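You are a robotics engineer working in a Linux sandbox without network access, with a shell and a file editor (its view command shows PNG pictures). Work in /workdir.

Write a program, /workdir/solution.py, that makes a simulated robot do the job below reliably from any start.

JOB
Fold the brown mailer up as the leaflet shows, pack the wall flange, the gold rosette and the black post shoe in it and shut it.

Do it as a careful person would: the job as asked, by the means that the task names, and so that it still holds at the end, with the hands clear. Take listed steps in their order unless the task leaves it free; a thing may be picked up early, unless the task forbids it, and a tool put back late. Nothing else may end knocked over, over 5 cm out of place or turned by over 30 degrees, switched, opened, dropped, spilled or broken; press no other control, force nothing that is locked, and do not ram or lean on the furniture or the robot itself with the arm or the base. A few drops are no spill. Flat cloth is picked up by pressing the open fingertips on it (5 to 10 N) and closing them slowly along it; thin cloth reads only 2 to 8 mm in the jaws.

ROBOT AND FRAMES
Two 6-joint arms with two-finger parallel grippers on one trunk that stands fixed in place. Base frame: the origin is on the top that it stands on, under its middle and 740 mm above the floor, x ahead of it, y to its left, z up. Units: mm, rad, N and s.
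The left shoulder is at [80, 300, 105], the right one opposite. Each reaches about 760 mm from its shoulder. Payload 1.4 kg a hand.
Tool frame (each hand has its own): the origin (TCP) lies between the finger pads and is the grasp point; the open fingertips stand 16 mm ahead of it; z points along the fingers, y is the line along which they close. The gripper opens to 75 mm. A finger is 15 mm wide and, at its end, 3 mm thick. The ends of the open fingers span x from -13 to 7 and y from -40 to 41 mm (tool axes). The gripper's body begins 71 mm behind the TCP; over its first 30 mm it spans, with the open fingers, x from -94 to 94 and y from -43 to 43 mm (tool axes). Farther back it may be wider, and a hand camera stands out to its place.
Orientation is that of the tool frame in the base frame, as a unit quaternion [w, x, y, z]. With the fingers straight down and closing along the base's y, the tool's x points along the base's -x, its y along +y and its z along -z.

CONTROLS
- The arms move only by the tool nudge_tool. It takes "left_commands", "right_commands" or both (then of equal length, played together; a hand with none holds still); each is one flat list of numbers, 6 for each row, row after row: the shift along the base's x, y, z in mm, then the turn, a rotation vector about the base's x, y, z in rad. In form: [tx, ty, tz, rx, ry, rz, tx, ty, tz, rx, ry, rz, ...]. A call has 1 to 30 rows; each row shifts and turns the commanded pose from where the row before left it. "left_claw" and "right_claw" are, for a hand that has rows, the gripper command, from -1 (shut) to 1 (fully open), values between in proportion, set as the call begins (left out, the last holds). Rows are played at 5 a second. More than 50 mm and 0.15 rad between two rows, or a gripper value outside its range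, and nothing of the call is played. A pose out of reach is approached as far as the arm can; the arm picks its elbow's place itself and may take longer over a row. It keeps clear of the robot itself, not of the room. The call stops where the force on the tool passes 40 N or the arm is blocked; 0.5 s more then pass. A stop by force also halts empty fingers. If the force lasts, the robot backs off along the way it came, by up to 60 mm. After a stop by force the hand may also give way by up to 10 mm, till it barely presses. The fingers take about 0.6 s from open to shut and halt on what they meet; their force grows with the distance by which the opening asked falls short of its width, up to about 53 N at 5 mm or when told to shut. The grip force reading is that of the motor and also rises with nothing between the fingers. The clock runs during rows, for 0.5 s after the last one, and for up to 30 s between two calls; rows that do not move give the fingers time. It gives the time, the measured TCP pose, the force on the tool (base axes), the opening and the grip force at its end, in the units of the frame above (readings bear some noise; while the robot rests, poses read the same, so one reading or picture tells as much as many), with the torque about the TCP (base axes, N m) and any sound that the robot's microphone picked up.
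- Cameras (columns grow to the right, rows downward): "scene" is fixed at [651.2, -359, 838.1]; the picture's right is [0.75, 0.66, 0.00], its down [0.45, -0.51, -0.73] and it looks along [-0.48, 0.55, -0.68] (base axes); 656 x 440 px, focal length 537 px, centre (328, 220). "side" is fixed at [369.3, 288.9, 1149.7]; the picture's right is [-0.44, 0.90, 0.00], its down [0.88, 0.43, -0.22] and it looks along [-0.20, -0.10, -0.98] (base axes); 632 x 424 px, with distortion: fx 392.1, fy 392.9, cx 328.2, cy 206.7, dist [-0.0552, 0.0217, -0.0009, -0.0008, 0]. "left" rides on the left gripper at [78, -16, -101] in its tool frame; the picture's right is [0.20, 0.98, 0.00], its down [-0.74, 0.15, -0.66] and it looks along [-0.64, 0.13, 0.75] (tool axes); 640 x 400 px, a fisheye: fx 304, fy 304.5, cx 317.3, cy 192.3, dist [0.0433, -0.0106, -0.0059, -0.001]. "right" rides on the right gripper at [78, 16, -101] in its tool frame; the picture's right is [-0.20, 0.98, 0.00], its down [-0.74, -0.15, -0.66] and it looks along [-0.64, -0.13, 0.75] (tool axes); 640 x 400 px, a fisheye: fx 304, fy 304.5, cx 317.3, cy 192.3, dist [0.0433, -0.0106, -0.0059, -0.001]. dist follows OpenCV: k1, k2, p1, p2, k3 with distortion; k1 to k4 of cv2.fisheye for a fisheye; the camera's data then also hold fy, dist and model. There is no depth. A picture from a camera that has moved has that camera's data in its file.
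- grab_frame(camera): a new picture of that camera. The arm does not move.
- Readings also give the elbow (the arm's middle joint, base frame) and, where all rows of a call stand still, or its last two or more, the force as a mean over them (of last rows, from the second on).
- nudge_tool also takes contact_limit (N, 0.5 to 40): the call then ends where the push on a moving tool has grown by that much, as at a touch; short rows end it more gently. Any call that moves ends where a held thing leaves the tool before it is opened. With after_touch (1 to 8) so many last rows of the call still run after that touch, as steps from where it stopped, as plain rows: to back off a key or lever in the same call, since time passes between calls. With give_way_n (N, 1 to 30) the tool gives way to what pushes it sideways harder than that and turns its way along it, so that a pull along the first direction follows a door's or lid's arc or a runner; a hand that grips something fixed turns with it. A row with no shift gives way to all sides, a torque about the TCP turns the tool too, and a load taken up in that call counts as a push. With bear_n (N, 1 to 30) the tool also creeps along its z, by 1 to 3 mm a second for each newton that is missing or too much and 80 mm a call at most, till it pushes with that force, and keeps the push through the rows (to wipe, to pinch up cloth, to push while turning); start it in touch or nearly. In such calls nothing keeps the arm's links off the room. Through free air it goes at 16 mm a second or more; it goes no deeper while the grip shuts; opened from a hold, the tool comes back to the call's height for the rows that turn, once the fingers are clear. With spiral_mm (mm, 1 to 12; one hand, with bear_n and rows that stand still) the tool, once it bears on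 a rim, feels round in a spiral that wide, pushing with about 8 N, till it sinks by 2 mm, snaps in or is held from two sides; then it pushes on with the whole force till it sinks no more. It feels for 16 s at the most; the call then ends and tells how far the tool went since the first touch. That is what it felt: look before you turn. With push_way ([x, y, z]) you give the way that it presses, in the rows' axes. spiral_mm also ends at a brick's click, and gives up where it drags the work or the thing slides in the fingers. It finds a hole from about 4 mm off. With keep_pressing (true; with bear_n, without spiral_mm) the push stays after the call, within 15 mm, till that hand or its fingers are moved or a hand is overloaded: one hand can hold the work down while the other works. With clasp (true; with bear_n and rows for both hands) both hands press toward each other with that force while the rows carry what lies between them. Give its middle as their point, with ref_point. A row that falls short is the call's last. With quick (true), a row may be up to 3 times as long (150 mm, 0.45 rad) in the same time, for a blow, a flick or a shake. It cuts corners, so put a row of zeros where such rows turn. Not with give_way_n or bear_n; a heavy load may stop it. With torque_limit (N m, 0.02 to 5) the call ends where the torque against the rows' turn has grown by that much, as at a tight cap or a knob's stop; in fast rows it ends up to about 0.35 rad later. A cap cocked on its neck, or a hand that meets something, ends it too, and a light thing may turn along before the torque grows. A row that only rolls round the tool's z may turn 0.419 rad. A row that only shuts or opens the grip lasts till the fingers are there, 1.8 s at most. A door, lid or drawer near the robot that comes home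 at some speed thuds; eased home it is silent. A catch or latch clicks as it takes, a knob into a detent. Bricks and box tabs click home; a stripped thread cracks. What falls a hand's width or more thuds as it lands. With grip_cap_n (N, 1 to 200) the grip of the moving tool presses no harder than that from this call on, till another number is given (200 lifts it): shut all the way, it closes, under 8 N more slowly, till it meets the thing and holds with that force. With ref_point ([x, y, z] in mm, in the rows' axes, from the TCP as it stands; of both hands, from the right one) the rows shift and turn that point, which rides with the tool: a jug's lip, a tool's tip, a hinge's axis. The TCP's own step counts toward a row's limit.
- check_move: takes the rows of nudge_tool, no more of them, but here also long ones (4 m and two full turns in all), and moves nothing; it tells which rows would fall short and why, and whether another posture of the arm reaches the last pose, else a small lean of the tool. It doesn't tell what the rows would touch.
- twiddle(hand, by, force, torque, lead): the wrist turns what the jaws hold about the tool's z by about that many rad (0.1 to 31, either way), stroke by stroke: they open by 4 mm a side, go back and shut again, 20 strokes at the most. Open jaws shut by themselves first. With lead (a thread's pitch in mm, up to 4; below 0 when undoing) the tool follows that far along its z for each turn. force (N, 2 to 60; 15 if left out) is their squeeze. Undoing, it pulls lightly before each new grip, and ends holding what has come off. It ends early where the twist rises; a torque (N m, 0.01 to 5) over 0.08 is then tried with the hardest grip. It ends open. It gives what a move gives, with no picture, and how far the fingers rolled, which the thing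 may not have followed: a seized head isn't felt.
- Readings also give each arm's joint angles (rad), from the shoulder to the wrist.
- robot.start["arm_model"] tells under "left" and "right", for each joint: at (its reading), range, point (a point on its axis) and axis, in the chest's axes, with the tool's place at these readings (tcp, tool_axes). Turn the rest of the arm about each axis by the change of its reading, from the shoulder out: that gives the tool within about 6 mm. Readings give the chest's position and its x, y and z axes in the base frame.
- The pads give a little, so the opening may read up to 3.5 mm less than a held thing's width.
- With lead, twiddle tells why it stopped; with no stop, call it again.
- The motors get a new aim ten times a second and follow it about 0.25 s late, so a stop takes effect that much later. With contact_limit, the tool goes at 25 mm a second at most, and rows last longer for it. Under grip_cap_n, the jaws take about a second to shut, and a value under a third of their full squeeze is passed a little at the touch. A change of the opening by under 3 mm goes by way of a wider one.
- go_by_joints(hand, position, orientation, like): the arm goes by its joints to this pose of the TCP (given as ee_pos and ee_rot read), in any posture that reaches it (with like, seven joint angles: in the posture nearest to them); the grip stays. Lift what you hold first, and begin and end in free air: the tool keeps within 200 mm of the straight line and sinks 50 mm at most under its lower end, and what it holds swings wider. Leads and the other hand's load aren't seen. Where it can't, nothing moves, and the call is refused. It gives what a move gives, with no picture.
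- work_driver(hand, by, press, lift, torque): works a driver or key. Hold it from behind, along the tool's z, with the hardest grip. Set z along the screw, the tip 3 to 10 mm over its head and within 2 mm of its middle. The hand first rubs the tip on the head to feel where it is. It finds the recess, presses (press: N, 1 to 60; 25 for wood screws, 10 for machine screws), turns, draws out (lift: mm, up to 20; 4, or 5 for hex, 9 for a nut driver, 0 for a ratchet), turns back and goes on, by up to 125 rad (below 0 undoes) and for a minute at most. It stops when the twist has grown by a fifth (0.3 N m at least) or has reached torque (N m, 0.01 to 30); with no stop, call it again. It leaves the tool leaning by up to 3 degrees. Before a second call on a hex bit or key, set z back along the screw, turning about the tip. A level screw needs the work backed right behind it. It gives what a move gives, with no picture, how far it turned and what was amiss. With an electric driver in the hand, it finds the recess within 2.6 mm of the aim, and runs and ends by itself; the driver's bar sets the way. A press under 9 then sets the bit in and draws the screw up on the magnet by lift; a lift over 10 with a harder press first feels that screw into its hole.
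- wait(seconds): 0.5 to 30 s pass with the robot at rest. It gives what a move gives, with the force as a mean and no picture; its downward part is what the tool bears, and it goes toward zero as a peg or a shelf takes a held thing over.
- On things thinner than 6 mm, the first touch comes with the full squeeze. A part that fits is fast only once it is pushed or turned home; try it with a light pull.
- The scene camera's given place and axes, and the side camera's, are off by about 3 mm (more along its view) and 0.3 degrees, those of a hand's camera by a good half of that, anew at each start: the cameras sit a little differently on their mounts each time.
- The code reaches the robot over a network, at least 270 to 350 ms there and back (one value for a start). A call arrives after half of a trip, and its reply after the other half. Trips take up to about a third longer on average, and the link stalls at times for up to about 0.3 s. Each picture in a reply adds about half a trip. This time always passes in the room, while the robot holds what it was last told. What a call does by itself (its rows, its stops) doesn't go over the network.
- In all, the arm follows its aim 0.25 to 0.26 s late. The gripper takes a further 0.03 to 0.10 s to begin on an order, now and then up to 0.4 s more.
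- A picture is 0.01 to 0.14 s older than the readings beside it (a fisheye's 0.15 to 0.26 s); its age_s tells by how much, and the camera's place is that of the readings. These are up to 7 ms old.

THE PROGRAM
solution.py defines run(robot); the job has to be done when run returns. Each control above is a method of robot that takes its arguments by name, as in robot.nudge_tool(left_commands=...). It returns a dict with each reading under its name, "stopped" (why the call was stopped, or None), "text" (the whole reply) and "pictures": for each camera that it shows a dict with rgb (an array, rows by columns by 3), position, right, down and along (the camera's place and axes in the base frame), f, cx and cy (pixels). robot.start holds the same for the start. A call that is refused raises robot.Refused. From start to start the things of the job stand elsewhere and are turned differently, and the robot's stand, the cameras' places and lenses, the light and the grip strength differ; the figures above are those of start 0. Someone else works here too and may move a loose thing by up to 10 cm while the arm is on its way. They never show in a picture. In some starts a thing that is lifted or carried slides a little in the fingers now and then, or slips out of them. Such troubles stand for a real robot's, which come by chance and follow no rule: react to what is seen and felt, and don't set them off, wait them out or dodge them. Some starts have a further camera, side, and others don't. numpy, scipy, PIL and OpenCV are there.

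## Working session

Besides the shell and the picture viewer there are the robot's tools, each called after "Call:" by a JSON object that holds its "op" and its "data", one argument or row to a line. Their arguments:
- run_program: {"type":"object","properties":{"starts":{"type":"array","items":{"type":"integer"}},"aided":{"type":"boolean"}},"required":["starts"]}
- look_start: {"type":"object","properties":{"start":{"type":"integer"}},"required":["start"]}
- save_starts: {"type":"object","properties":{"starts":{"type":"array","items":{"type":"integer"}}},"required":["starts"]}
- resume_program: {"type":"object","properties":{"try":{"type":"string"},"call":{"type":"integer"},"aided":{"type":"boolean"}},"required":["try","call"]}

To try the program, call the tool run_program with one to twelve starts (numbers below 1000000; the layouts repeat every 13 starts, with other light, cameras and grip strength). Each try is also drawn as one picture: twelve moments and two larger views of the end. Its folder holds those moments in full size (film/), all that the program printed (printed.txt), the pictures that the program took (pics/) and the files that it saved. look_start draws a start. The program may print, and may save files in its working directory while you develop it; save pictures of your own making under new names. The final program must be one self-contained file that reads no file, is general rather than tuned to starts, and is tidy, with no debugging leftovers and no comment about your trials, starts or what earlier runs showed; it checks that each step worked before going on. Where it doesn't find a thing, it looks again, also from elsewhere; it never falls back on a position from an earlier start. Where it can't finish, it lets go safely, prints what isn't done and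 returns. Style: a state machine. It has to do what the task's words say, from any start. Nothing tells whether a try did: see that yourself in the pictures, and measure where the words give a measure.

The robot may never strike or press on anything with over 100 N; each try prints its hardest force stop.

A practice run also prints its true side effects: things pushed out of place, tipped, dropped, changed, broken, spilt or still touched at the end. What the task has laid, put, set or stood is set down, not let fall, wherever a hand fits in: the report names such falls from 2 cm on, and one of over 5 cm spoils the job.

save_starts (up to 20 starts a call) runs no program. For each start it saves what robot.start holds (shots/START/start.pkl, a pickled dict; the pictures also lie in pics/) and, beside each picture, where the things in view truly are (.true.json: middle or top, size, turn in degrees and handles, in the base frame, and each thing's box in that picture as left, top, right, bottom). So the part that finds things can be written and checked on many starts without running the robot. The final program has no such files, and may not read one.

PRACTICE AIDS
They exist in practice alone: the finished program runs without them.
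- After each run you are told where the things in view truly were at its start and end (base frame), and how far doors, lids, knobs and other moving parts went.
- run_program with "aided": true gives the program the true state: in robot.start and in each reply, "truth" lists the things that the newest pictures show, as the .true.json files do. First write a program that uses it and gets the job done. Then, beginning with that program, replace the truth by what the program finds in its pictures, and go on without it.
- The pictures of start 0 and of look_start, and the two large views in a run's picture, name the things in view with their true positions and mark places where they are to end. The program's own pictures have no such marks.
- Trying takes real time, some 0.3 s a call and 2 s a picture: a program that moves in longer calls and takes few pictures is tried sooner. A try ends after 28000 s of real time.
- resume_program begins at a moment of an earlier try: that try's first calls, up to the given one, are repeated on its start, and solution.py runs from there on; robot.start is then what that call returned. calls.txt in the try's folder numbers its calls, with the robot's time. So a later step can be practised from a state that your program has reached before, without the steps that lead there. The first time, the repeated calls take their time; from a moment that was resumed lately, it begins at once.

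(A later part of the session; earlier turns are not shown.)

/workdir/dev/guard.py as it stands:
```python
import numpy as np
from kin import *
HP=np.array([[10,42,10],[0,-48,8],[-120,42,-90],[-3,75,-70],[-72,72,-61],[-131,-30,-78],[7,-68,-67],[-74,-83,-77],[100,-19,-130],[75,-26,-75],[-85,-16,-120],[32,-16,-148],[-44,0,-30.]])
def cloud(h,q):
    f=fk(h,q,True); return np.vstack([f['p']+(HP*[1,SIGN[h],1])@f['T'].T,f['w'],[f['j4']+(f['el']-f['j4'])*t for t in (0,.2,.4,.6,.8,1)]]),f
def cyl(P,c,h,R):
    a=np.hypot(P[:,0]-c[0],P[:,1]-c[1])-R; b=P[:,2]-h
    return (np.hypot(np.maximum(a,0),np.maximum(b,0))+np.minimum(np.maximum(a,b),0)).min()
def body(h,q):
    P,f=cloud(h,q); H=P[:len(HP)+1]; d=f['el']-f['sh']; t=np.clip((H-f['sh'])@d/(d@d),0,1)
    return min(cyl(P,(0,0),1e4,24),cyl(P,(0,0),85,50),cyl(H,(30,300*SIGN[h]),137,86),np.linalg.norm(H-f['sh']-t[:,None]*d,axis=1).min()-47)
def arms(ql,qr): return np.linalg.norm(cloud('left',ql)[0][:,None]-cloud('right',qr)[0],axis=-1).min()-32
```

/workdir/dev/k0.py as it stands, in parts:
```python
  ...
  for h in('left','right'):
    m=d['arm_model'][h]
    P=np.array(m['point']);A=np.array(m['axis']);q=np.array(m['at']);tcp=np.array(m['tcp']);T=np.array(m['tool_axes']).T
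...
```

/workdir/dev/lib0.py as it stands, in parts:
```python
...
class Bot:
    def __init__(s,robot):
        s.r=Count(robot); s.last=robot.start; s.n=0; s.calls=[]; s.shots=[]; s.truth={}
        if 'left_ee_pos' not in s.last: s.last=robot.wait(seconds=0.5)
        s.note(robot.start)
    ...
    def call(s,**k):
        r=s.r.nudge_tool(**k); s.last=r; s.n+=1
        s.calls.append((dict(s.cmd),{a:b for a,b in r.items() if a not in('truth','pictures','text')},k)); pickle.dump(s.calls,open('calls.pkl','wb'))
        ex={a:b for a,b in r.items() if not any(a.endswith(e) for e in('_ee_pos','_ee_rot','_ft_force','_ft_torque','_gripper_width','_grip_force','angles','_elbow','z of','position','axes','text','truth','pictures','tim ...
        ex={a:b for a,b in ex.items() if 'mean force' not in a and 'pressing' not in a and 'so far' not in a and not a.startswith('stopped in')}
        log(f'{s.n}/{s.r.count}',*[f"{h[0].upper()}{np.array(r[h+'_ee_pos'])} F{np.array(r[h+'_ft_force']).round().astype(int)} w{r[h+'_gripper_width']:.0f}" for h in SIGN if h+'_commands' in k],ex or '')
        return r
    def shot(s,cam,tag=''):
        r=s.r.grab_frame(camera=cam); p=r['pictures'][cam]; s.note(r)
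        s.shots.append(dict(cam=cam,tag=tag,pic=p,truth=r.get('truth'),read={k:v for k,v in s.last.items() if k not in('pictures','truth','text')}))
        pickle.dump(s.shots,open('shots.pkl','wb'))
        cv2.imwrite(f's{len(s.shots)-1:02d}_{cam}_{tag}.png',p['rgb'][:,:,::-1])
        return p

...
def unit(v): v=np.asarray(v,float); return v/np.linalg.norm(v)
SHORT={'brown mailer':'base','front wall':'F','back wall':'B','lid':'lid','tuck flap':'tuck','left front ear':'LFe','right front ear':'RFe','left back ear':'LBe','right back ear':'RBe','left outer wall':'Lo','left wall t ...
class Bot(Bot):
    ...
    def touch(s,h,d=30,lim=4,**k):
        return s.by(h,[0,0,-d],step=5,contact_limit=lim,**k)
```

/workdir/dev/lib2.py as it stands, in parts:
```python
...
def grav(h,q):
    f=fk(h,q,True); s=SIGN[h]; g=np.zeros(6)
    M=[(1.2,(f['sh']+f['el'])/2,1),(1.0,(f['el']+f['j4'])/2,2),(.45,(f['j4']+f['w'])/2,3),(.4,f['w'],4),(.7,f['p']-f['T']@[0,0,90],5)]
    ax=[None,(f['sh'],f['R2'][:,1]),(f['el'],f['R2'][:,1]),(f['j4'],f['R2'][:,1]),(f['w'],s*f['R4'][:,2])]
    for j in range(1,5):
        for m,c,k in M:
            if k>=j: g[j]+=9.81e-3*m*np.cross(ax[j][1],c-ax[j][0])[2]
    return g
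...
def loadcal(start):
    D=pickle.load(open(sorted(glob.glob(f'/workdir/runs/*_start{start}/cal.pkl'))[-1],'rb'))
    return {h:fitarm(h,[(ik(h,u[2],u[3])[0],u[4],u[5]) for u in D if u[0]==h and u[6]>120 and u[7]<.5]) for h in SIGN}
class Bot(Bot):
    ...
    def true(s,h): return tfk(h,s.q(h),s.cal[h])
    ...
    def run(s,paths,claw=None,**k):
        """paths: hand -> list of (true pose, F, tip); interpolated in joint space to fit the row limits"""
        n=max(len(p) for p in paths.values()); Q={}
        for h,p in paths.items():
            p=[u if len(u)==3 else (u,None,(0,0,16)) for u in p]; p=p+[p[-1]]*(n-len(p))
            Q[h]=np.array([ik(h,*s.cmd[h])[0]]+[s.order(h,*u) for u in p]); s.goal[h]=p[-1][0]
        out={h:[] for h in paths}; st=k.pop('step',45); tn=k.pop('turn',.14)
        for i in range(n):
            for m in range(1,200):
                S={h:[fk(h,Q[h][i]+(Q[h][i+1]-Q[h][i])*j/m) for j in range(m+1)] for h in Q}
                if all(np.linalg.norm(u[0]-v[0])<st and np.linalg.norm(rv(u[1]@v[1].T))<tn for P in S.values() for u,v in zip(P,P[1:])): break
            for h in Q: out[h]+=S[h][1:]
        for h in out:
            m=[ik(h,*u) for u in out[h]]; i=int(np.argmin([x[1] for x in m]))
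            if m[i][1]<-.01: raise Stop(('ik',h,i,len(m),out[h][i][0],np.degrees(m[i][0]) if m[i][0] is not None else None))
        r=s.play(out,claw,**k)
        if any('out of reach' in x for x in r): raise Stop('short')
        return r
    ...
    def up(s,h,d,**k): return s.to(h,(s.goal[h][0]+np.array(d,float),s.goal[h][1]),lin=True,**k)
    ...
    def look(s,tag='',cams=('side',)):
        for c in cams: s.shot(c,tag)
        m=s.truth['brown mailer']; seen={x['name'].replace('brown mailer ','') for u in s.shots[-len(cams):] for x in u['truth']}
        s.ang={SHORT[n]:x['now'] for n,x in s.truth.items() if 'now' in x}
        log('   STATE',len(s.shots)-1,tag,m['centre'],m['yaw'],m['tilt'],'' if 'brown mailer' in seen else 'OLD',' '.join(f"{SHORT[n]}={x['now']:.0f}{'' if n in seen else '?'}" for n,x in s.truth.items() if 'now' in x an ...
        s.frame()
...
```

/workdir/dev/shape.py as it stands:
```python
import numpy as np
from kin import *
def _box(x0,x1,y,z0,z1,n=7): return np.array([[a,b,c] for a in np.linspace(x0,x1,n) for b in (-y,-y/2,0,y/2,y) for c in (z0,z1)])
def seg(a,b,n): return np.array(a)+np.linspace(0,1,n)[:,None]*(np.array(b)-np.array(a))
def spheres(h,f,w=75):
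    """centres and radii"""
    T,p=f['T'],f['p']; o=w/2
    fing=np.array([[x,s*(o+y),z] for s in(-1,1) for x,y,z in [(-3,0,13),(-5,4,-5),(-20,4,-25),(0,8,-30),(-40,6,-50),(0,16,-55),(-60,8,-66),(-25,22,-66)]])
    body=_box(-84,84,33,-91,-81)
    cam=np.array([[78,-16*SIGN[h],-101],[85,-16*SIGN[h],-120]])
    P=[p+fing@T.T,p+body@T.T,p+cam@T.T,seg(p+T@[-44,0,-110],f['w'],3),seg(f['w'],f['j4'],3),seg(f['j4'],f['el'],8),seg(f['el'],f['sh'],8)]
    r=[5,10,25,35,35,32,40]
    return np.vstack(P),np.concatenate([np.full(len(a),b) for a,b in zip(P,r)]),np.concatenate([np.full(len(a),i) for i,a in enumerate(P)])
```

```bash
mkdir -p /workdir/src && cd /workdir/src && cat > m0_head.py <<'E'
"""Fold a roll-end mailer, pack three fittings in it and shut it.

Lengths are in mm, angles in degrees (joint angles in rad). A pose is a 4 x 4 matrix. A hand's pose
is that of the point midway between its fingertips, with the tool's axes.
"""
import itertools
from dataclasses import dataclass, field

import cv2
import numpy as np
from scipy.ndimage import map_coordinates
from scipy.optimize import least_squares
from scipy.spatial.transform import Rotation

LEFT, RIGHT = "left", "right"
HANDS = (LEFT, RIGHT)
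SIGN = {LEFT: 1.0, RIGHT: -1.0}
OTHER = {LEFT: RIGHT, RIGHT: LEFT}
EX, EY, EZ = np.eye(3)


class Setback(Exception):
    """A step did not go as planned; it may be tried again after a new look."""


class GiveUp(Exception):
    """The job cannot be finished."""


# ------------------------------------------------------------------------------------ geometry

def sin(angle):
    return np.sin(np.radians(angle))


def cos(angle):
    return np.cos(np.radians(angle))


def wrap(angle):
    return (angle + 180) % 360 - 180


def vec(*values):
    return np.array(values, float)


def norm(v):
    return np.linalg.norm(v, axis=-1)


def rotation(axis, radians):
    """Rotation matrices about one unit axis, for any array of angles."""
    k = np.cross(np.eye(3), axis)
    a = np.asarray(radians, float)[..., None, None]
    return np.eye(3) + np.sin(a) * k + (1 - np.cos(a)) * (k @ k)


def rotvec(matrix):
    return Rotation.from_matrix(matrix).as_rotvec()


def frame(axes, origin):
    axes, origin = np.asarray(axes, float), np.asarray(origin, float)
    out = np.zeros(np.broadcast_shapes(axes.shape[:-2], origin.shape[:-1]) + (4, 4))
    out[..., :3, :3], out[..., :3, 3], out[..., 3, 3] = axes, origin, 1
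    return out


def shift(offset):
    return frame(np.eye(3), offset)


def turn(axis, angle, about=(0, 0, 0)):
    """A turn about the line along axis through the point about."""
    r = rotation(axis, np.radians(angle))
    return frame(r, about - r @ np.asarray(about, float))


def inverse(pose):
    r = np.swapaxes(pose[..., :3, :3], -1, -2)
    return frame(r, -(r @ pose[..., :3, 3:])[..., 0])


def carry(pose, points):
    """Points (n x 3) given in a pose's axes, in the axes that the pose is given in."""
    return points @ np.swapaxes(pose[..., :3, :3], -1, -2) + pose[..., None, :3, 3]


def on_table(place):
    """The pose of a place (x, y, yaw) on the table."""
    place = np.asarray(place, float)
    return frame(rotation(EZ, np.radians(place[..., 2])), place * (1, 1, 0))


def blend(a, b, steps):
    """Poses on the straight way from a (left out) to b."""
    t = np.arange(1, steps + 1)[:, None] / steps
    spin = Rotation.from_rotvec(t * rotvec(b[:3, :3] @ a[:3, :3].T)).as_matrix()
    return list(frame(spin @ a[:3, :3], a[:3, 3] + t * (b[:3, 3] - a[:3, 3])))


def hand_at(point, up, camera, tilt=0):
    """The hand with its fingertips at point and its wrist along up, then tilted towards its camera."""
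    return frame(np.stack([camera, np.cross(camera, up), -up], 1), point) @ turn(EY, -tilt)


def cylinder_gap(points, centre, radius, top):
    out = np.hypot(points[..., 0] - centre[0], points[..., 1] - centre[1]) - radius
    over = points[..., 2] - top
    return np.hypot(np.maximum(out, 0), np.maximum(over, 0)) + np.minimum(np.maximum(out, over), 0)


def block_gap(points, pose, half):
    d = np.abs((points - pose[:3, 3]) @ pose[:3, :3]) - half
    return norm(np.maximum(d, 0)) + np.minimum(d.max(-1), 0)
E
cat > m1_arm.py <<'E'


# ---------------------------------------------------------------------------------------- arms

JOINT_LOW = vec(-2.58309, -1.53589, 0.03491, -1.53589, 0.03491, -2.05949)
JOINT_HIGH = vec(3.01942, 2.05949, 3.05433, 1.53589, 3.10669, 2.05949)
STIFFNESS = vec(80, 80, 80, 10, 10, 10) * 1000          # N mm / rad
SAG = np.radians([0, 0.065, 0.065, 0.45, 0.45, 0])      # give beyond the encoders, per N m of weight
UPPER_ARM, FOREARM, WRIST = 264.0, vec(245, 0, 60), 74.0
TCP_TO_TIPS = shift((-3, 0, 16))
WRIST_TO_TIPS = vec(41, 0, 182.3)
TOOL_AXES = np.array([[0, 0, 1.0], [0, 1, 0], [-1, 0, 0]])

# Spheres (x, distance from the pad, height over the tips, radius) that fill a finger and the rest of the hand.
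FINGER = np.array([(3, 4, 14, 4), (-6, 4, 14, 4), (4, 6, 26, 6.5), (-8, 6, 26, 6.5), (-20, 5, 26, 5),
                   (2, 9, 38, 9), (-15, 9, 38, 9), (-34, 7, 38, 7), (-1, 12, 52, 12), (-24, 12, 52, 12),
                   (-45, 11, 52, 11), (-62, 9, 54, 9), (-4, 15, 66, 15), (-30, 15, 66, 15), (-55, 14, 66, 14),
                   (-82, 12, 68, 12)], float)
PALM = np.array([(x, y, 86, 13) for x in (0, -27, -54, -81) for y in (-32, -11, 11, 32)]
                + [(-41, 0, d, 30) for d in (115, 145)]
                + [(-78, 0, 106, 14), (15, -4, 131, 9), (35, -7, 131, 9), (55, -11, 130, 9), (91, -16, 122, 22)], float)
# The corners of the larger shape that the controller keeps clear of the robot itself.
GUARDED = np.array([(13, 42, -6), (3, -48, -8), (-117, 42, -106), (0, 75, -86), (-69, 72, -77), (-128, -30, -94),
                    (10, -68, -83), (-71, -83, -93), (103, -19, -146), (78, -26, -91), (-82, -16, -136),
                    (35, -16, -164), (-41, 0, -46)], float)


@dataclass
class Links:
    """Points on the joints' axes, from the shoulder out, the axes themselves and the hand's pose."""
    points: list
    axes: list
    pose: np.ndarray


def forward(hand, q):
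    s = SIGN[hand]
    q = np.asarray(q, float)
    base = vec(60, 300 * s, 105) + 0 * q[..., :3]
    r1 = rotation(EZ, -s * q[..., 0])
    r2 = r1 @ rotation(EY, q[..., 1])
    r3 = r2 @ rotation(EY, q[..., 2] - np.pi / 2)
    r4 = r3 @ rotation(EY, q[..., 3])
    r5 = r4 @ rotation(EZ, s * (q[..., 4] - np.pi / 2))
    tool = r5 @ rotation(EX, -s * q[..., 5]) @ TOOL_AXES
    shoulder = base + 20 * r1[..., 0]
    elbow = shoulder + UPPER_ARM * r2[..., 2]
    knuckle = elbow + r3 @ FOREARM
    wrist = knuckle + WRIST * r4[..., 0]
    across = r1[..., 1]
    return Links([base, shoulder, elbow, knuckle, wrist, wrist],
                 [-s * r1[..., 2], across, across, across, s * r4[..., 2], -s * r5[..., 0]],
                 frame(tool, wrist + tool @ WRIST_TO_TIPS))


def backward(hand, pose):
    """Joint angles for a pose, and by how many degrees the arm falls short of being stretched or folded."""
    s = SIGN[hand]
    tool = pose[..., :3, :3]
    d = pose[..., :3, 3] - tool @ WRIST_TO_TIPS - vec(60, 300 * s, 105)
    heading = np.arctan2(d[..., 1], d[..., 0])
    local = rotation(EZ, -heading) @ tool
    swing = np.arcsin(np.clip(local[..., 1, 2], -1, 1))
    pitch = (np.arctan2(-local[..., 2, 2], local[..., 0, 2]) + np.pi / 2) % (2 * np.pi) - np.pi / 2
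    out = np.hypot(d[..., 0], d[..., 1]) - 20 - WRIST * np.cos(pitch)
    rise = d[..., 2] + WRIST * np.sin(pitch)
    fore = norm(FOREARM)
    c = (out ** 2 + rise ** 2 - UPPER_ARM ** 2 - fore ** 2) / (2 * UPPER_ARM * fore)
    bend = np.arccos(np.clip(c, -1, 1))
    q2 = np.arctan2(out, rise) - np.arctan2(fore * np.sin(bend), UPPER_ARM + fore * np.cos(bend))
    q3 = bend + np.arctan2(FOREARM[2], FOREARM[0])
    roll = rotation(EZ, -swing) @ rotation(EY, -pitch) @ local @ TOOL_AXES.T
    q = np.stack([-s * heading, q2, q3, pitch - q2 - q3 + np.pi / 2, np.pi / 2 + s * swing,
                  -s * np.arctan2(roll[..., 2, 1], roll[..., 1, 1])], -1)
    return q, 100 * (0.93 - np.abs(c))


def joint_margin(q):
    return np.degrees(np.minimum(q - JOINT_LOW, JOINT_HIGH - q).min(-1))


def joint_torques(links, force, point):
    return np.stack([(np.cross(point - p, force) * a).sum(-1) for p, a in zip(links.points, links.axes)], -1)


def sag(hand, q):
    links = forward(hand, q)
    _, shoulder, elbow, knuckle, wrist, _ = links.points
    centre = links.pose[..., :3, 3] - 106 * links.pose[..., :3, 2]
    masses = ((1.2, (shoulder + elbow) / 2), (1.0, (elbow + knuckle) / 2), (0.45, (knuckle + wrist) / 2),
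              (0.4, wrist), (0.7, centre))
    return SAG * sum(joint_torques(links, -9.81e-3 * mass * EZ, point) * (np.arange(6) <= i + 1)
                     for i, (mass, point) in enumerate(masses))


def hand_spheres(hand, opening):
    """Centres, in the hand's axes, and radii."""
    fingers = [FINGER[:, :3] * (1, s, -1) + (0, s * opening / 2, 0) for s in (1, -1)]
    return (np.vstack(fingers + [PALM[:, :3] * (1, SIGN[hand], -1)]),
            np.concatenate([FINGER[:, 3], FINGER[:, 3], PALM[:, 3]]))


def along(a, b, fractions):
    return a[..., None, :] + (b - a)[..., None, :] * np.asarray(fractions, float)[:, None]


def arm_spheres(hand, links, opening):
    _, shoulder, elbow, knuckle, wrist, _ = links.points
    centres, radii = hand_spheres(hand, opening)
    parts = [carry(links.pose, centres), along(wrist, knuckle, (0, 0.5, 1)),
             along(knuckle, elbow, np.arange(1, 7) / 6), along(elbow, shoulder, np.arange(1, 7) / 6)]
    return np.concatenate(parts, -2), np.concatenate([radii, [38] * 3, [33] * 6, [42] * 6])


def guarded_points(hand, links):
    _, _, elbow, knuckle, wrist, _ = links.points
    return np.concatenate([carry(links.pose, GUARDED * (1, SIGN[hand], 1)), wrist[..., None, :],
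                           along(knuckle, elbow, np.arange(6) / 5)], -2)


def body_gap(hand, links):
    """How far the arm is from where the controller stops it short of the robot's own body."""
    points = guarded_points(hand, links)
    own = points[..., :len(GUARDED) + 1, :]
    shoulder, upper = links.points[1][..., None, :], (links.points[2] - links.points[1])[..., None, :]
    t = np.clip(((own - shoulder) * upper).sum(-1, keepdims=True) / UPPER_ARM ** 2, 0, 1)
    return np.minimum.reduce([cylinder_gap(points, (0, 0), 24, 1e4).min(-1),
                              cylinder_gap(points, (0, 0), 50, 85).min(-1),
                              cylinder_gap(own, (30, 300 * SIGN[hand]), 86, 137).min(-1),
                              norm(own - shoulder - t * upper).min(-1) - 47])


def arms_gap(a, b):
    """The same between the guarded points of two arms."""
    square = (a * a).sum(-1)[..., :, None] + (b * b).sum(-1)[..., None, :] - 2 * a @ np.swapaxes(b, -1, -2)
    return np.sqrt(np.maximum(square.min((-1, -2)), 0)) - 32


class Arm:
    """One arm, with the offsets between what its motors read and where it truly is."""

    def __init__(self, hand):
        self.hand = hand
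        self.offsets = np.zeros(9)      # six joints, then the mount
        self.aim = None                 # the joint angles last commanded
        self.q = None                   # the joint angles last read
        self.opening = 75.0
        self.force = np.zeros(3)

    def links(self, q=None, offsets=None):
        q = self.q if q is None else q
        offsets = self.offsets if offsets is None else offsets
        links = forward(self.hand, q + offsets[:6] + sag(self.hand, q))
        return Links([p + offsets[6:] for p in links.points], links.axes, shift(offsets[6:]) @ links.pose)

    @property
    def pose(self):
        return self.links().pose

    def solve(self, pose):
        """Motor angles that truly bring the hand to pose, and their margin in degrees."""
        q, slack = backward(self.hand, shift(-self.offsets[6:]) @ pose)
        q = q - self.offsets[:6] - sag(self.hand, q)
        return q, np.minimum(slack, joint_margin(q))
E
cat > m2_mailer.py <<'E'


# -------------------------------------------------------------------------------------- mailer
# The mailer's own axes: the origin is under the middle of its base, y points to the lid, z up.

CARD = 3.0


@dataclass
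class Panel:
    """A convex piece of the blank, hinged to its parent; out points from the hinge across the piece."""
    parent: str
    hinge: np.ndarray
    out: np.ndarray
    outline: np.ndarray

    def __post_init__(self):
        self.hinge, self.out = vec(*self.hinge, CARD / 2), vec(*self.out, 0)
        self.axis = np.cross(self.out, EZ)
        ring = np.array(self.outline, float)
        edges = np.roll(ring, -1, 0) - ring
        if (ring[:, 0] * edges[:, 1] - ring[:, 1] * edges[:, 0]).sum() < 0:
            ring = ring[::-1]
            edges = np.roll(ring, -1, 0) - ring
        self.outline = ring
        self.normals = edges[:, ::-1] * (1, -1) / norm(edges)[:, None]
        self.reach = (self.normals * ring).sum(1)

    def beyond(self, points):
        """How far points of the flat blank lie outside the outline."""
        return (points[..., :2] @ self.normals.T - self.reach).max(-1)


def cut_blank():
    def strip(half, near, far):
        return [(-half, near), (half, near), (half, far), (-half, far)]

    tuck = [(82.5, 237.3), (82.5, 281), (79.8, 291), (72.5, 298.3), (62.5, 301)]
    panels = {"base": Panel("", (0, 0), (0, 1), strip(98.2, -56.5, 56.5)),
              "front": Panel("base", (0, -56.5), (0, -1), strip(95, -56.5, -127)),
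              "back": Panel("base", (0, 56.5), (0, 1), strip(95, 56.5, 127.5)),
              "lid": Panel("back", (0, 127.5), (0, 1), strip(87, 127.5, 237.3)),
              "tuck": Panel("lid", (0, 237.3), (0, 1), tuck + [(-x, y) for x, y in tuck[::-1]])}
    ear = np.array([(95, 59.5), (143, 59.5), (147, 63), (147, 108.5), (123, 123.5), (95, 125.5)])
    wing = np.array([(87, 130.5), (97, 132), (108, 136.5), (120, 144), (127, 150), (140, 165), (149, 177.5),
                     (149, 208), (87, 229.5)])
    for s in (1, -1):
        def side(parent, near, far, half_near, half_far):
            return Panel(parent, (s * near, 0), (s, 0), [(s * near, -half_near), (s * far, -half_far),
                                                         (s * far, half_far), (s * near, half_near)])

        panels["front ear", s] = Panel("front", (s * 95, -86), (s, 0), ear * (s, -1))
        panels["back ear", s] = Panel("back", (s * 95, 86), (s, 0), ear * (s, 1))
        panels["wing", s] = Panel("lid", (s * 87, 193), (s, 0), wing * (s, 1))
        panels["outer", s] = side("base", 98.2, 169.2, 57.5, 57.5)
        panels["top", s] = side(("outer", s), 169.2, 176, 53, 53)
        panels["inner", s] = side(("top", s), 176, 245, 53, 48)
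    return panels


PANELS = cut_blank()
HINGES = [name for name in PANELS if name != "base"]


def unfold(angles):
    """For each panel, the pose that takes it from the flat blank to where these hinge angles put it."""
    poses = {"base": np.eye(4)}
    for name in HINGES:
        panel = PANELS[name]
        poses[name] = poses[panel.parent] @ turn(panel.axis, angles[name], panel.hinge)
    return poses


def card_gap(angles, centres, radii, skip=()):
    """The least gap between spheres, given in the mailer's axes, and its panels."""
    gap = np.full(centres.shape[:-2], 1e3)
    for name, pose in unfold(angles).items():
        if name not in skip:
            local = (centres - pose[:3, 3]) @ pose[:3, :3]
            apart = np.hypot(np.maximum(PANELS[name].beyond(local), 0), local[..., 2] - CARD / 2)
            gap = np.minimum(gap, (apart - radii).min(-1) - CARD / 2)
    return gap


def card_points(angles):
    """Points along all edges of the mailer, in its own axes."""
    points = []
    for name, pose in unfold(angles).items():
        ring = PANELS[name].outline
        for a, b in zip(ring, np.roll(ring, -1, 0)):
            n = int(norm(b - a) // 45) + 1
            points.append(carry(pose, along(vec(*a, CARD / 2), vec(*b, CARD / 2), np.arange(n) / n)))
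    return np.vstack(points)


def set_after(held):
    """The angle to which a crease springs back after being held at an angle."""
    return 0.63 * (held - 8)


def held_for(rest):
    return rest / 0.63 + 8
E
cat > /workdir/dev/load.py <<'E'
import glob
def source(pat='m*.py'): return ''.join(open(f).read() for f in sorted(glob.glob('/workdir/src/'+pat)))
def load(g,pat='m*.py'):
    for f in sorted(glob.glob('/workdir/src/'+pat)): exec(compile(open(f).read(),f,'exec'),g)
E
cd /workdir/dev; cat > t10.py <<'E'
import lib2,kin,guard,time
from load import load
load(globals())
rng=np.random.default_rng(0)
for h in HANDS:
    q=rng.uniform([-1,0,1,0,1,-2],[2,1,2.5,1.5,2,2],(5,6)); l=forward(h,q); p,T=kin.fk(h,q[0])
    print(np.abs(l.pose[0]-frame(T,p)@TCP_TO_TIPS).max(),np.abs(backward(h,l.pose)[0]-q).max())
    print(sag(h,q)[0]*100,-lib2.SAG*lib2.grav(h,q[0])*100)
    F=vec(1,2,3); print(joint_torques(l,F,l.pose[:,:3,3])[0],kin.jac(h,q[0],(-3,0,16))[:3].T@F)
    print(body_gap(h,l)[0],guard.body(h,q[0]))
q=rng.uniform(0,1,(20000,6)); t=time.time(); a=Arm(LEFT); l=forward(LEFT,q); a.solve(l.pose); print(time.time()-t); body_gap(LEFT,l); print(time.time()-t)
print(len(card_points({n:0 for n in HINGES})))
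E
python3 t10.py
```

```text
5.551115123125783e-17 4.440892098500626e-16
[ 0.   0.9  0.7  1.2 -0.  -0. ] [-0.   0.9  0.7  1.2 -0.  -0. ]
[-1149.6 -2060.2 -1603.   -819.1   377.8   134.9] [-1149.6 -2060.2 -1603.   -819.1   377.8   134.9]
208.21121197536348 208.21121197536348
5.684341886080802e-14 4.440892098500626e-16
[ 0.   1.   0.6  0.4 -0.1  0. ] [-0.   1.   0.6  0.4 -0.1 -0. ]
[   87.1 -1182.3 -1427.7  -811.8    16.1   -89.4] [   87.1 -1182.3 -1427.7  -811.8    16.1   -89.4]
174.31597456426584 174.31597456426582
0.06267976760864258
0.13252854347229004
189
```

```bash
cd /workdir/src && cat > m4_plan.py <<'E'


# ------------------------------------------------------------------------------------ planning

AMPLE = 25.0        # a margin (mm) beyond which more is no better
BENCH_X = (-190.0, 436.0)       # things stand on the table beyond this; it is free in between
BASE_X = (40.0, 292.0)          # the mailer's base is kept within this, well on the table


@dataclass
class World:
    """What is known of the things of the job."""
    place: np.ndarray = None                    # the mailer's x, y and yaw
    angles: dict = field(default_factory=lambda: dict.fromkeys(HINGES, 0.0))
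    board: np.ndarray = None                    # the board's pose, if it has been seen

    @property
    def pose(self):
        return on_table(self.place)

    def having(self, changes):
        return {**self.angles, **changes}

    def room_gap(self, points):
        """The gap between points and the things round the free middle of the table."""
        x, z = points[..., 0], points[..., 2]
        gap = 0.85 * (np.minimum(BENCH_X[1] - x, x - BENCH_X[0]) + 0.55 * z)
        if self.board is not None:
            gap = np.minimum(gap, block_gap(points, self.board, vec(55, 130, 33)))
        return gap

    def standing_room(self, places, angles):
        """How freely the mailer, folded like this, stands at each of these places."""
        points = carry(on_table(places), card_points(angles))
        raised = points[..., points.reshape(-1, *points.shape[-2:])[0, :, 2] > 12, :]
        gaps = [self.room_gap(points).min(-1) + 5]
        if raised.shape[-2]:
            gaps += [cylinder_gap(raised, centre, radius, top).min(-1) for centre, radius, top in
                     (((0, 0), 20, 1e4), ((0, 0), 48, 85), ((60, 300), 60, 250), ((60, -300), 60, 250))]
        base = carry(on_table(places), np.c_[PANELS["base"].outline, np.zeros(4)])[..., 0]
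        return np.minimum.reduce(gaps + [np.minimum(BASE_X[1] - base, base - BASE_X[0]).min(-1) + AMPLE])


@dataclass
class Stroke:
    """One hand's way of doing its share of a step: the key poses, in the mailer's axes."""
    hand: str
    poses: np.ndarray
    merit: float            # the margin to the card and the table, less what speaks against this way
    how: dict


def stroke(hand, keys, touched=(), penalty=0.0, **how):
    """keys: the hand's pose, its opening and the hinge angles at some moments of the stroke."""
    gap = AMPLE
    for pose, opening, angles in keys:
        centres, radii = hand_spheres(hand, opening)
        centres, n = carry(pose, centres), 2 * len(FINGER)
        gap = min(gap, 12 + 2 * card_gap(angles, centres[:n], radii[:n], touched),
                  8 + card_gap(angles, centres[n:], radii[n:]), 12 + 2 * (centres[:, 2] - radii).min())
    return Stroke(hand, np.array([key[0] for key in keys]), gap - penalty, how)


class Planner:
    def __init__(self, arms, world):
        self.arms, self.world = arms, world

    def margins(self, hand, poses):
        """The margin of each pose in the room, and the arm's guarded points there."""
        q, margin = self.arms[hand].solve(poses)
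        links = forward(hand, q)
        points = guarded_points(hand, links)
        return np.minimum.reduce([3 * margin, body_gap(hand, links), self.world.room_gap(points).min(-1) + 10]), points

    def rate(self, roles, places):
        """For each place of the mailer, the best score and the strokes, one for each role, that reach it."""
        frames = on_table(places)[:, None]
        rated = []
        for role in roles:
            rated.append([])
            for way in sorted((w for w in role if w.merit > 0), key=lambda w: -w.merit):
                margin, points = self.margins(way.hand, frames @ way.poses)
                margin = margin.min(-1)
                score = np.minimum(np.minimum(margin, AMPLE), way.merit) + 0.1 * way.merit + 0.02 * np.minimum(margin, 60)
                if score.max() > 0:
                    rated[-1].append((way, score, points.astype(np.float32)))
        best, chosen = np.full(len(places), -99.0), [None] * len(places)
        for team in itertools.product(*rated):
            if len({way.hand for way, _, _ in team}) < len(team):
                continue
            scores = np.array([score for _, score, _ in team])
            score = scores.min(0) + 0.05 * scores.mean(0)
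            hopeful = np.flatnonzero(score > np.maximum(best, 0))
            if len(team) == 2 and len(hopeful):
                apart = arms_gap(team[0][2][hopeful], team[1][2][hopeful]).min(-1)
                score[hopeful] = np.minimum(score[hopeful], apart)
            for i in hopeful[score[hopeful] > best[hopeful]]:
                best[i], chosen[i] = score[i], [way for way, _, _ in team]
        return best, chosen

    def free_margin(self, hand, q, card=True):
        """The margin of the arm at these joint angles to everything that it should not touch."""
        arm, other = self.arms[hand], self.arms[OTHER[hand]]
        read = forward(hand, q)
        centres, radii = arm_spheres(hand, arm.links(q), arm.opening)
        gaps = [3 * joint_margin(q) + 5, body_gap(hand, read) + 5,
                arms_gap(guarded_points(hand, read), guarded_points(other.hand, forward(other.hand, other.q))) + 5,
                (self.world.room_gap(centres) - radii).min(-1), (centres[..., 2] - radii).min(-1) - 15]
        if card and self.world.place is not None:
            local = (centres - self.world.pose[:3, 3]) @ self.world.pose[:3, :3]
            gaps.append(card_gap(self.world.angles, local, radii) - 8)
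        return np.minimum.reduce(gaps)

    def route(self, hand, goal):
        """Joint angles to pass through on a free way to goal."""
        start = self.arms[hand].q
        ends = np.minimum(self.free_margin(hand, np.array([start, goal])) - 2, AMPLE)

        def rating(stops):
            legs = np.concatenate([along(a, b, np.arange(1, 15) / 14) for a, b in zip(stops, stops[1:])], -2)
            travelled = np.cumsum(norm(np.diff(legs, axis=-2, prepend=start + 0 * legs[..., :1, :]) * vec(3, 3, 3, 2, 2, 1)), -1)
            wanted = np.minimum(np.minimum(ends[0] + 30 * travelled, ends[1] + 30 * (travelled[..., -1:] - travelled)), 18)
            return np.minimum((self.free_margin(hand, legs) - wanted).min(-1), 0) - travelled[..., -1]

        rng = np.random.default_rng(0)
        best, stops = rating([start, goal]), []
        direct = norm((goal - start) * vec(3, 3, 3, 2, 2, 1))
        for spread in (0.15, 0.3, 0.5, 0.2, 0.1):
            if best > -1.3 * direct - 1.5:
                break
            centre = stops or [start + (goal - start) / 3, goal - (goal - start) / 3]
            vias = [c + rng.normal(0, spread, (120, 6)) for c in centre]
            ratings = rating([start + 0 * vias[0], *vias, goal + 0 * vias[0]])
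            if ratings.max() > best:
                best, stops = ratings.max(), [via[ratings.argmax()] for via in vias]
        return stops + [goal]
E
cat > m5_body.py <<'E'


# -------------------------------------------------------------------------------------- motion

@dataclass
class Push:
    """A pose to be kept while the hand pushes with a force, at the fingertip offset along its y."""
    pose: np.ndarray
    force: np.ndarray
    offset: float = 0.0


class Body:
    """Moves the arms through true poses and keeps their readings."""

    def __init__(self, robot, world):
        self.robot = robot
        self.arms = {hand: Arm(hand) for hand in HANDS}
        self.planner = Planner(self.arms, world)
        self.reply = None
        self.read(robot.start)
        for arm in self.arms.values():
            arm.aim = arm.q

    def read(self, reply):
        self.reply = reply
        for hand, arm in self.arms.items():
            w, x, y, z = reply[hand + "_ee_rot"]
            tcp = frame(Rotation.from_quat([x, y, z, w]).as_matrix(), reply[hand + "_ee_pos"])
            arm.q = backward(hand, tcp @ TCP_TO_TIPS)[0]
            arm.opening = reply[hand + "_gripper_width"]
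            arm.force = np.array(reply[hand + "_ft_force"])

    def wait(self, seconds):
        self.read(self.robot.wait(seconds=seconds))

    def aim_for(self, hand, target):
        """The soft joints push as hard as their aim lies beyond where they are."""
        pose = target.pose if isinstance(target, Push) else target
        q, margin = self.arms[hand].solve(pose)
        if margin < -4:
            raise Setback("a pose is out of reach")
        if isinstance(target, Push):
            links = self.arms[hand].links(q)
            q = q + joint_torques(links, target.force, pose[:3, 3] + target.offset * pose[:3, 1]) / STIFFNESS
        return np.clip(q, JOINT_LOW + 0.003, JOINT_HIGH - 0.003)

    def play(self, aims, openings=None, step=45.0, **options):
        """Take the arms through lists of joint angles; tells whether they got through."""
        count = max(len(path) for path in aims.values())
        paths = {h: np.array([self.arms[h].aim, *path] + [path[-1]] * (count - len(path))) for h, path in aims.items()}
        rows = {h: [path[0]] for h, path in paths.items()}
        for i in range(count):
            for parts in itertools.count(1):
                legs = {h: along(path[i], path[i + 1], np.arange(parts + 1) / parts) for h, path in paths.items()}
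                steps = np.vstack([self.commands(h, leg) for h, leg in legs.items()])
                if norm(steps[:, :3]).max() < step and norm(steps[:, 3:]).max() < 0.14 * min(1, 0.3 + step / 45):
                    break
            for h, leg in legs.items():
                rows[h] += list(leg[1:])
        for first in range(0, len(rows[next(iter(rows))]) - 1, 30):
            call = dict(options)
            for h, path in rows.items():
                part = np.array(path[first:first + 31])
                call[h + "_commands"] = self.commands(h, part).ravel().tolist()
                self.arms[h].aim = part[-1]
                if openings and h in openings:
                    call[h + "_claw"] = float(np.clip(openings[h] / 37.5 - 1, -1, 1))
            self.read(self.robot.nudge_tool(**call))
            if self.reply["stopped"] or any("out of reach" in key for key in self.reply):
                for h in rows:
                    self.arms[h].aim = self.arms[h].q
                return False
        return True

    @staticmethod
    def commands(hand, q):
        tcp = forward(hand, q).pose @ inverse(TCP_TO_TIPS)
        spin = rotvec(tcp[1:, :3, :3] @ np.swapaxes(tcp[:-1, :3, :3], 1, 2))
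        return np.hstack([np.diff(tcp[:, :3, 3], axis=0), spin])

    def move_both(self, targets, openings=None, **options):
        aims = {hand: [self.aim_for(hand, t) for t in path] for hand, path in targets.items()}
        if not self.play(aims, openings, **options):
            raise Setback("a move was stopped")

    def move(self, hand, *targets, opening=None, **options):
        self.move_both({hand: targets}, None if opening is None else {hand: opening}, **options)

    def grip(self, openings, force=200):
        """Set the fingers of the hands named and give them time; returns nothing, the arms hold the openings."""
        self.play({hand: [self.arms[hand].aim] * 3 for hand in openings}, openings, grip_cap_n=force)

    def travel(self, hand, pose, opening=None):
        """Go round whatever is in the way to a pose in free air."""
        goal = self.aim_for(hand, pose)
        if not self.play({hand: self.planner.route(hand, goal)}, None if opening is None else {hand: opening}):
            raise Setback("the arm was stopped on its way")

    def park(self, hand):
        heading = vec(cos(28), SIGN[hand] * sin(28), 0)
        rest = hand_at(vec(60, 300 * SIGN[hand], 150) + 300 * heading, EZ, -heading, 25)
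        if norm(self.arms[hand].pose[:3, 3] - rest[:3, 3]) > 40:
            self.travel(hand, rest)
E
cat > m6_ops.py <<'E'


# ------------------------------------------------------------------------------- folding steps

FLAP_LENGTH = {"front": 70.5, "back ear": 52.0, "front ear": 52.0, "inner": 69.0}
FLAP_SPOTS = {"front": (-78, -45, 45, 78), "back ear": (0,), "inner": (0,)}     # along the hinge


def kind(name):
    return name if isinstance(name, str) else name[0]


def backed(pose, distance):
    """The hand drawn back along its fingers."""
    return pose @ shift((0, 0, -distance))


def raised(pose, height):
    return shift(height * EZ) @ pose


def flap_angle(angles, name):
    """The slope of a flap that lies on the table; an inner wall hangs on three creases."""
    if kind(name) == "inner":
        return sum(angles[part, name[1]] for part in ("outer", "top", "inner"))
    return angles[name]


def prise_ways(world, name):
    """One fingertip presses on the crease, the other nips the flap's edge, and the hand rolls over."""
    panel, length, slope = PANELS[name], FLAP_LENGTH[kind(name)], flap_angle(world.angles, name)
    opening = min(75.0, length * cos(slope) + 11)
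    inset = opening - length * cos(slope) - 5.5
    ways = []
    for hand, spot, side, tilt, roll in itertools.product(HANDS, FLAP_SPOTS[kind(name)], (1, -1), (0, 15, 30), (50, 42, 34)):
        pivot = panel.hinge + spot * panel.axis - inset * panel.out + CARD / 2 * EZ
        level = hand_at(pivot + opening / 2 * panel.out, EZ, side * panel.axis, tilt)
        keys = [(raised(level, 45), opening, world.angles)]
        keys += [(turn(panel.axis, a, pivot) @ level, opening, world.having({name: world.angles[name] + a})) for a in (0, roll)]
        ways.append(stroke(hand, keys, (name, panel.parent, "base"), (50 - roll) / 2 + tilt / 8,
                           level=level, pivot=pivot, opening=opening, roll=roll))
    return [ways]


def prise(job, name, way):
    body, arm, box, panel, hand = job.body, job.body.arms[way.hand], job.world.pose, PANELS[name], way.hand
    level, pivot, opening = way.how["level"], way.how["pivot"], way.how["opening"]
    inward = -np.sign(level[:3, 1] @ panel.out)
    down = turn(panel.axis, -2.6, pivot) @ level
    body.travel(hand, box @ raised(down, 45), opening)
    body.move(hand, box @ raised(down, 8), Push(box @ down, -20 * EZ, inward * opening / 2), step=12)
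    body.grip({hand: opening - 11}, 25)
    body.grip({hand: 0}, 5)
    span = arm.opening
    if span < opening - 18:
        body.move(hand, box @ raised(down, 30), opening=opening)
        raise Setback("the fingertip missed the flap's edge")
    slid = (inverse(box) @ arm.pose)[:3, 3] - down[:3, 3]
    level = shift(slid @ panel.out * panel.out) @ level
    pivot = level[:3, 3] - span / 2 * panel.out
    rolled = [box @ turn(panel.axis, a, pivot) @ level for a in np.linspace(4, way.how["roll"], 7)]
    body.move(hand, *[Push(pose, -18 * EZ, inward * span / 2) for pose in rolled])
    body.wait(2.5)
    body.move(hand, Push(raised(rolled[-1], 1), -8 * EZ, inward * span / 2))
    body.grip({hand: span + 12})
    body.move(hand, backed(rolled[-1], 15), raised(backed(rolled[-1], 30), 25))
    job.world.angles[name] = set_after(world_angle := job.world.angles[name] + way.how["roll"])


def hold_on(name, point, heading, side):
    """The hand on the flat blank with a point of a panel between its pads and its wrist off along heading."""
    panel = PANELS[name]
    up = cos(heading) * panel.out + sin(heading) * panel.axis
    return hand_at(panel.hinge + point[0] * panel.out + point[1] * panel.axis, up, side * np.cross(up, EZ))


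def clasping(hand, name, hold, states, opening=24.0, approach=45.0, touched=(), penalty=0.0, **how):
    """A stroke in which the hand takes a panel between its pads and leads it through these hinge angles."""
    poses = [unfold(angles)[name] @ hold for angles in states]
    keys = [(backed(poses[0], approach), opening, states[0]), (poses[0], opening, states[0])]
    keys += [(pose, 3.0, angles) for pose, angles in zip(poses[1:], states[1:])]
    return stroke(hand, keys, (name, *touched), penalty, name=name, hold=hold, opening=opening, approach=approach, **how)


def upright_holds(name):
    """Ways to hold a flap that stands up from the table, with how far the hand is tilted."""
    depth = {"front": 38, "back ear": 26, "inner": 38}[kind(name)]
    return [(hold_on(name, (depth, spot), 0, side) @ turn(EY, -tilt), tilt)
            for spot in FLAP_SPOTS[kind(name)] for side in (1, -1) for tilt in (0, 15, 30)]


def crease_ways(world, name, rest):
    """Take a raised flap between the pads and bend it so far that it springs back to rest."""
    first, last = max(world.angles[name], 78), held_for(rest)
    states = [world.having({name: a}) for a in (first, (first + last) / 2, last)]
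    return [[clasping(hand, name, hold, states, penalty=tilt / 8, rest=rest)
             for hand in HANDS for hold, tilt in upright_holds(name)]]


def take_flap(job, way):
    """Close the pads on a flap that stands up from the table, bringing it nearly upright if it is low."""
    body, world, hand, name, hold = job.body, job.world, way.hand, way.how["name"], way.how["hold"]
    panel, length, box = PANELS[name], FLAP_LENGTH[kind(name)], world.pose
    slope = world.angles[name]
    upright = max(slope, 78)
    goal = unfold(world.having({name: upright}))[name] @ hold
    start, opening = goal, way.how["opening"]
    if upright - slope > 8:
        depth = min((hold[:3, 3] - panel.hinge) @ panel.out, max(length * cos(upright - slope) - 22, 14))
        near, far = depth * np.tan(np.radians(upright - slope)), length * sin(upright - slope)
        opening = far - near + 18
        up = cos(upright) * panel.out + sin(upright) * EZ
        outward = sin(upright) * panel.out - cos(upright) * EZ
        start = shift((depth - (goal[:3, 3] - panel.hinge) @ up) * up + (near + far) / 2 * outward) @ goal
        start = raised(start, max(0, 5 - start[2, 3] + opening / 2 * cos(upright)))
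    body.travel(hand, box @ raised(backed(start, 30), 20), opening)
    body.move(hand, box @ backed(start, 20), box @ start, step=20)
    body.grip({hand: 0}, 15)
    if start is not goal:
        body.move(hand, *[box @ pose for pose in blend(start, goal @ shift((0, 0, -6)), 8)])
    body.grip({hand: 0})
    world.angles[name] = upright
    if not 1.0 < body.arms[hand].opening < 6.5:
        let_go(job, hand)
        raise Setback("the flap is not between the pads")
    return locate_by_hold(job, hand, name)


def locate_by_hold(job, hand, name):
    """The pads centre the flap: correct the mailer's place for that and return the hold as it now is."""
    world = job.world
    pose = job.body.arms[hand].pose
    panel = world.pose @ unfold(world.angles)[name]
    off = (inverse(panel) @ pose)[2, 3] - CARD / 2
    normal = panel[:2, 2]
    world.place[:2] += off * normal / (normal @ normal)
    return inverse(world.pose @ unfold(world.angles)[name]) @ pose


def lead(job, hand, name, hold, goal, press=0.0, **options):
    """Lead the held panel to other hinge angles."""
    world = job.world
    steps = int(max(abs(goal[k] - world.angles[k]) for k in goal) // 8) + 1
    states = [world.having({k: world.angles[k] + (a - world.angles[k]) * (i + 1) / steps for k, a in goal.items()})
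              for i in range(steps)]
    job.body.move(hand, *[Push(world.pose @ unfold(a)[name] @ hold, -press * EZ) for a in states], **options)
    world.angles.update(goal)


def let_go(job, hand, opening=26.0, distance=45.0):
    body = job.body
    body.grip({hand: opening})
    pose = body.arms[hand].pose
    body.move(hand, backed(pose, distance / 2), backed(pose, distance))


def crease(job, name, way):
    hold, rest = take_flap(job, way), way.how["rest"]
    lead(job, way.hand, name, hold, {name: held_for(rest)}, press=3)
    job.body.wait(5)
    lead(job, way.hand, name, hold, {name: rest})
    let_go(job, way.hand)
E
cat > /workdir/dev/h.py <<'E'
"""dev harness: truth-based looks, logging"""
import sys,os,pickle,glob,time,traceback
sys.path.insert(0,'/workdir/dev')
from load import load
load(globals())
np.set_printoptions(precision=1,suppress=True,linewidth=200)
LOG=open('log.txt','w')
def log(*a): print(*a,file=LOG,flush=True)
NAMES={'front wall':'front','back wall':'back','lid':'lid','tuck flap':'tuck'}
for w,s in (('left',-1),('right',1)):
    for a,b in (('front ear','front ear'),('back ear','back ear'),('outer wall','outer'),('wall top','top'),('inner wall','inner'),('lid wing','wing')): NAMES[w+' '+a]=(b,s)
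def short(n): return n if isinstance(n,str) else ('R' if n[1]>0 else 'L')+{'front ear':'Fe','back ear':'Be','outer':'o','top':'t','inner':'i','wing':'w'}[n[0]]
def fmt(a,seen=None): return ' '.join(f"{short(n)}={v:.0f}{'' if seen is None or n in seen else '?'}" for n,v in a.items() if abs(v)>1)
class Spy:
    def __init__(s,r): s.r=r; s.n=0; s.start=dict(r.start); s.Refused=r.Refused; s.shots=[]; s.tag=''; s.last=r.start
    def __getattr__(s,n):
        def f(**k):
            r=getattr(s.r,n)(**k); s.n+=1
            if 'left_ee_pos' in r: s.last=r
            if n=='nudge_tool':
                ex={a:str(b)[:110] for a,b in r.items() if b and('out of reach' in a or a=='stopped' or 'sound' in a or 'heard' in a)}
                log(s.n,*[f"{h[0].upper()}{np.array(r[h+'_ee_pos']).round().astype(int)} F{np.array(r[h+'_ft_force']).round().astype(int)} w{r[h+'_gripper_width']:.1f}" for h in HANDS if h+'_commands' in k],ex or '')
                if 'click' in r['text'] or 'thud' in r['text']: log('   SOUND',[l for l in r['text'].split('\n') if 'click' in l or 'thud' in l])
            if n=='grab_frame':
                c=k['camera']; p=r['pictures'][c]
                pickle.dump(dict(cam=c,tag=s.tag,pic=p,truth=r.get('truth'),read={a:b for a,b in s.last.items() if a not in('pictures','truth','text')}),open(f'p{s.n:03d}.pkl','wb'))
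                cv2.imwrite(f's{s.n:03d}_{c}_{s.tag}.png',p['rgb'][:,:,::-1])
            return r
        return f
class Dev:
    def __init__(s,robot):
        s.robot=Spy(robot); s.world=World(); s.truth={}
        s.start=int(os.getcwd().split('start')[-1].split('_')[0]); resumed='arm_model' not in robot.start
        if 'left_ee_pos' not in s.robot.start: s.robot.start=s.robot.wait(seconds=.5)
        s.body=Body(s.robot,s.world); s.planner=s.body.planner
        for h,x in pickle.load(open(f'/workdir/dev/cal{s.start}.pkl','rb')).items(): s.body.arms[h].offsets=x
        s.note(robot.start.get('truth') or [])
        for f in glob.glob(f'/workdir/shots/{s.start}/pics/*.true.json'):
            import json
            for t in json.load(open(f))['things']:
                if t['name']=='gold rosette': s.world.board=on_table([*t['centre'][:2],t['yaw']])
    def note(s,T):
        seen=set()
        for t in T:
            s.truth[t['name']]=t; n=NAMES.get(t['name'].replace('brown mailer ',''))
            if n: s.world.angles[n]=t['now']; seen.add(n)
            if t['name']=='brown mailer': s.world.place=vec(*t['centre'][:2],t['yaw']); seen.add('base')
        return seen
    def look(s,tag='',cams=('side','scene'),keep=False):
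        s.robot.tag=tag; seen=set(); old=(None if s.world.place is None else s.world.place.copy(),dict(s.world.angles))
        for c in cams: seen|=s.note(s.robot.grab_frame(camera=c)['truth'])
        log('   STATE',s.robot.n,tag,s.world.place,'tilt',s.truth['brown mailer']['tilt'],'' if 'base' in seen else 'OLD',fmt(s.world.angles,seen))
        if keep: s.world.place=old[0]; s.world.angles.update(old[1])
    def choose(s,roles,tag=''):
        t=time.time(); sc,ch=s.planner.rate(roles,s.world.place[None])
        if ch[0] is None: raise Setback(('no way',tag,[max(w.merit for w in r) for r in roles]))
        log('   WAY',tag,sc.round(1),[(w.hand,round(w.merit,1),{k:v for k,v in w.how.items() if np.isscalar(v)},w.poses[1 if len(w.poses)>1 else 0][:3,3]) for w in ch[0]],f'{time.time()-t:.1f}s')
        return ch[0]
    def err(s,h,pose):
        e=s.body.arms[h].pose; log('   err',h,s.world.pose[:3,:3].T@(e[:3,3]-pose[:3,3]),s.world.pose[:3,:3].T@np.degrees(rotvec(e[:3,:3]@pose[:3,:3].T)))
def guarded(f):
    def run(robot):
        j=Dev(robot)
        try: f(j)
        except Exception as e:
            log('STOP',repr(e),[(os.path.basename(x.filename),x.lineno) for x in traceback.extract_tb(e.__traceback__)]); j.look('stop')
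    return run
E
cd /workdir/dev; python3 - <<'E'
import lib2,pickle
for s in (1,12): pickle.dump(lib2.loadcal(s),open(f'cal{s}.pkl','wb'))
E
cat > t11.py <<'E'
from h import *
import json
LAY={}
for s in range(13):
    for f in glob.glob(f'/workdir/shots/{s}/pics/*.true.json'):
        for t in json.load(open(f))['things']:
            if t['name']=='brown mailer': LAY.setdefault(s,{})['p']=vec(*t['centre'][:2],t['yaw'])
            if t['name']=='gold rosette': LAY.setdefault(s,{})['b']=on_table([*t['centre'][:2],t['yaw']])
def mk(s=None):
    w=World(); w.board=None if s is None else LAY[s]['b']; return w,Planner({h:Arm(h) for h in HANDS},w)
if __name__=='__main__':
    w,p=mk(); P=np.array([LAY[s]['p'] for s in range(13)])
    for n in ('front',('back ear',1),('back ear',-1),('inner',1),('inner',-1)):
        t=time.time(); a=p.rate(prise_ways(w,n),P); b=p.rate(crease_ways(w,n,88),P)
        print(n,round(time.time()-t,1)); print('  prise ',a[0].round(),[c and c[0].hand[0]+str(c[0].how['roll']) for c in a[1]]); print('  crease',b[0].round(),[c and c[0].hand[0] for c in b[1]])
        print('  room  ',w.standing_room(P,w.having({n:60})).round())
E
python3 t11.py
```

```text
front 1.1
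  prise  [27. 26. 26. 26. 26. 26. 26. 14. 22. 26. 27.  3.  8.] ['l50', 'r50', 'l50', 'l50', 'r50', 'l50', 'r50', 'l50', 'r50', 'l50', 'l50', 'l50', 'r50']
  crease [ 8. 13. 15. 24. 14. 15.  9.  0.  5. 24. 29. 11. 10.] ['r', 'r', 'r', 'r', 'r', 'r', 'r', 'r', 'r', 'r', 'l', 'r', 'r']
  room   [ 17.  28.  39.  63.  30.  41.  22. -18. -22.  65.  50.  -3.   0.]
('back ear', 1) 0.3
  prise  [-99. -99. -99. -99. -99. -99. -99.  25.  27. -99.  15.  27.  21.] [None, None, None, None, None, None, None, 'r42', 'l50', None, 'r50', 'l50', 'r42']
  crease [-99. -99. -99. -99. -99. -99. -99.   8.  27. -99. -99.   7. -99.] [None, None, None, None, None, None, None, 'r', 'l', None, None, 'l', None]
  room   [  1.   6. -29. -56.  -2.  -8. -28.  22.  -0. -34.  49.  -3.   4.]
('back ear', -1) 0.3
  prise  [  9. -99. -99.  13. -99. -99. -99.  27.  25.  20.  16.  21.  26.] ['l42', None, None, 'l42', None, None, None, 'r50', 'l42', 'l34', 'l50', 'l42', 'r50']
  crease [-99. -99. -99. -99. -99. -99. -99.  18.  15. -99.   5. -99.  15.] [None, None, None, None, None, None, None, 'r', 'l', None, 'l', None, 'r']
  room   [-23. -38.  11.  51. -30.  -8. -14.  22.  -0.  65.  44.  -3.   4.]
('inner', 1) 0.3
  prise  [-99. -99. -99. -99. -99.  19. -99. -99.  13. -99. -99.  19. -99.] [None, None, None, None, None, 'l50', None, None, 'l34', None, None, 'l50', None]
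  crease [-99. -99.   8. -99. -99.  28. -99. -99. -99. -99. -99. -99. -99.] [None, None, 'l', None, None, 'l', None, None, None, None, None, None, None]
  room   [-44.   3.  39.  36.  -5.  41.   1. -55.  -0.  65. -41.  -3. -38.]
('inner', -1) 0.3
  prise  [ 19.  13.  11.  20.  17.   6.  19.  14. -99.  19.  19. -99.  19.] ['l50', 'l34', 'l50', 'l50', 'l50', 'r34', 'l50', 'r42', None, 'l50', 'l50', None, 'r50']
  crease [-99. -99.   4.   7. -99.   1. -99. -99. -99.  18. -99. -99. -99.] [None, None, 'l', 'l', None, 'l', None, None, None, 'l', None, None, None]
  room   [ 17.  28. -14.  63.  30.   3.  22.  22.  -0.  65.  50. -36.   4.]
```

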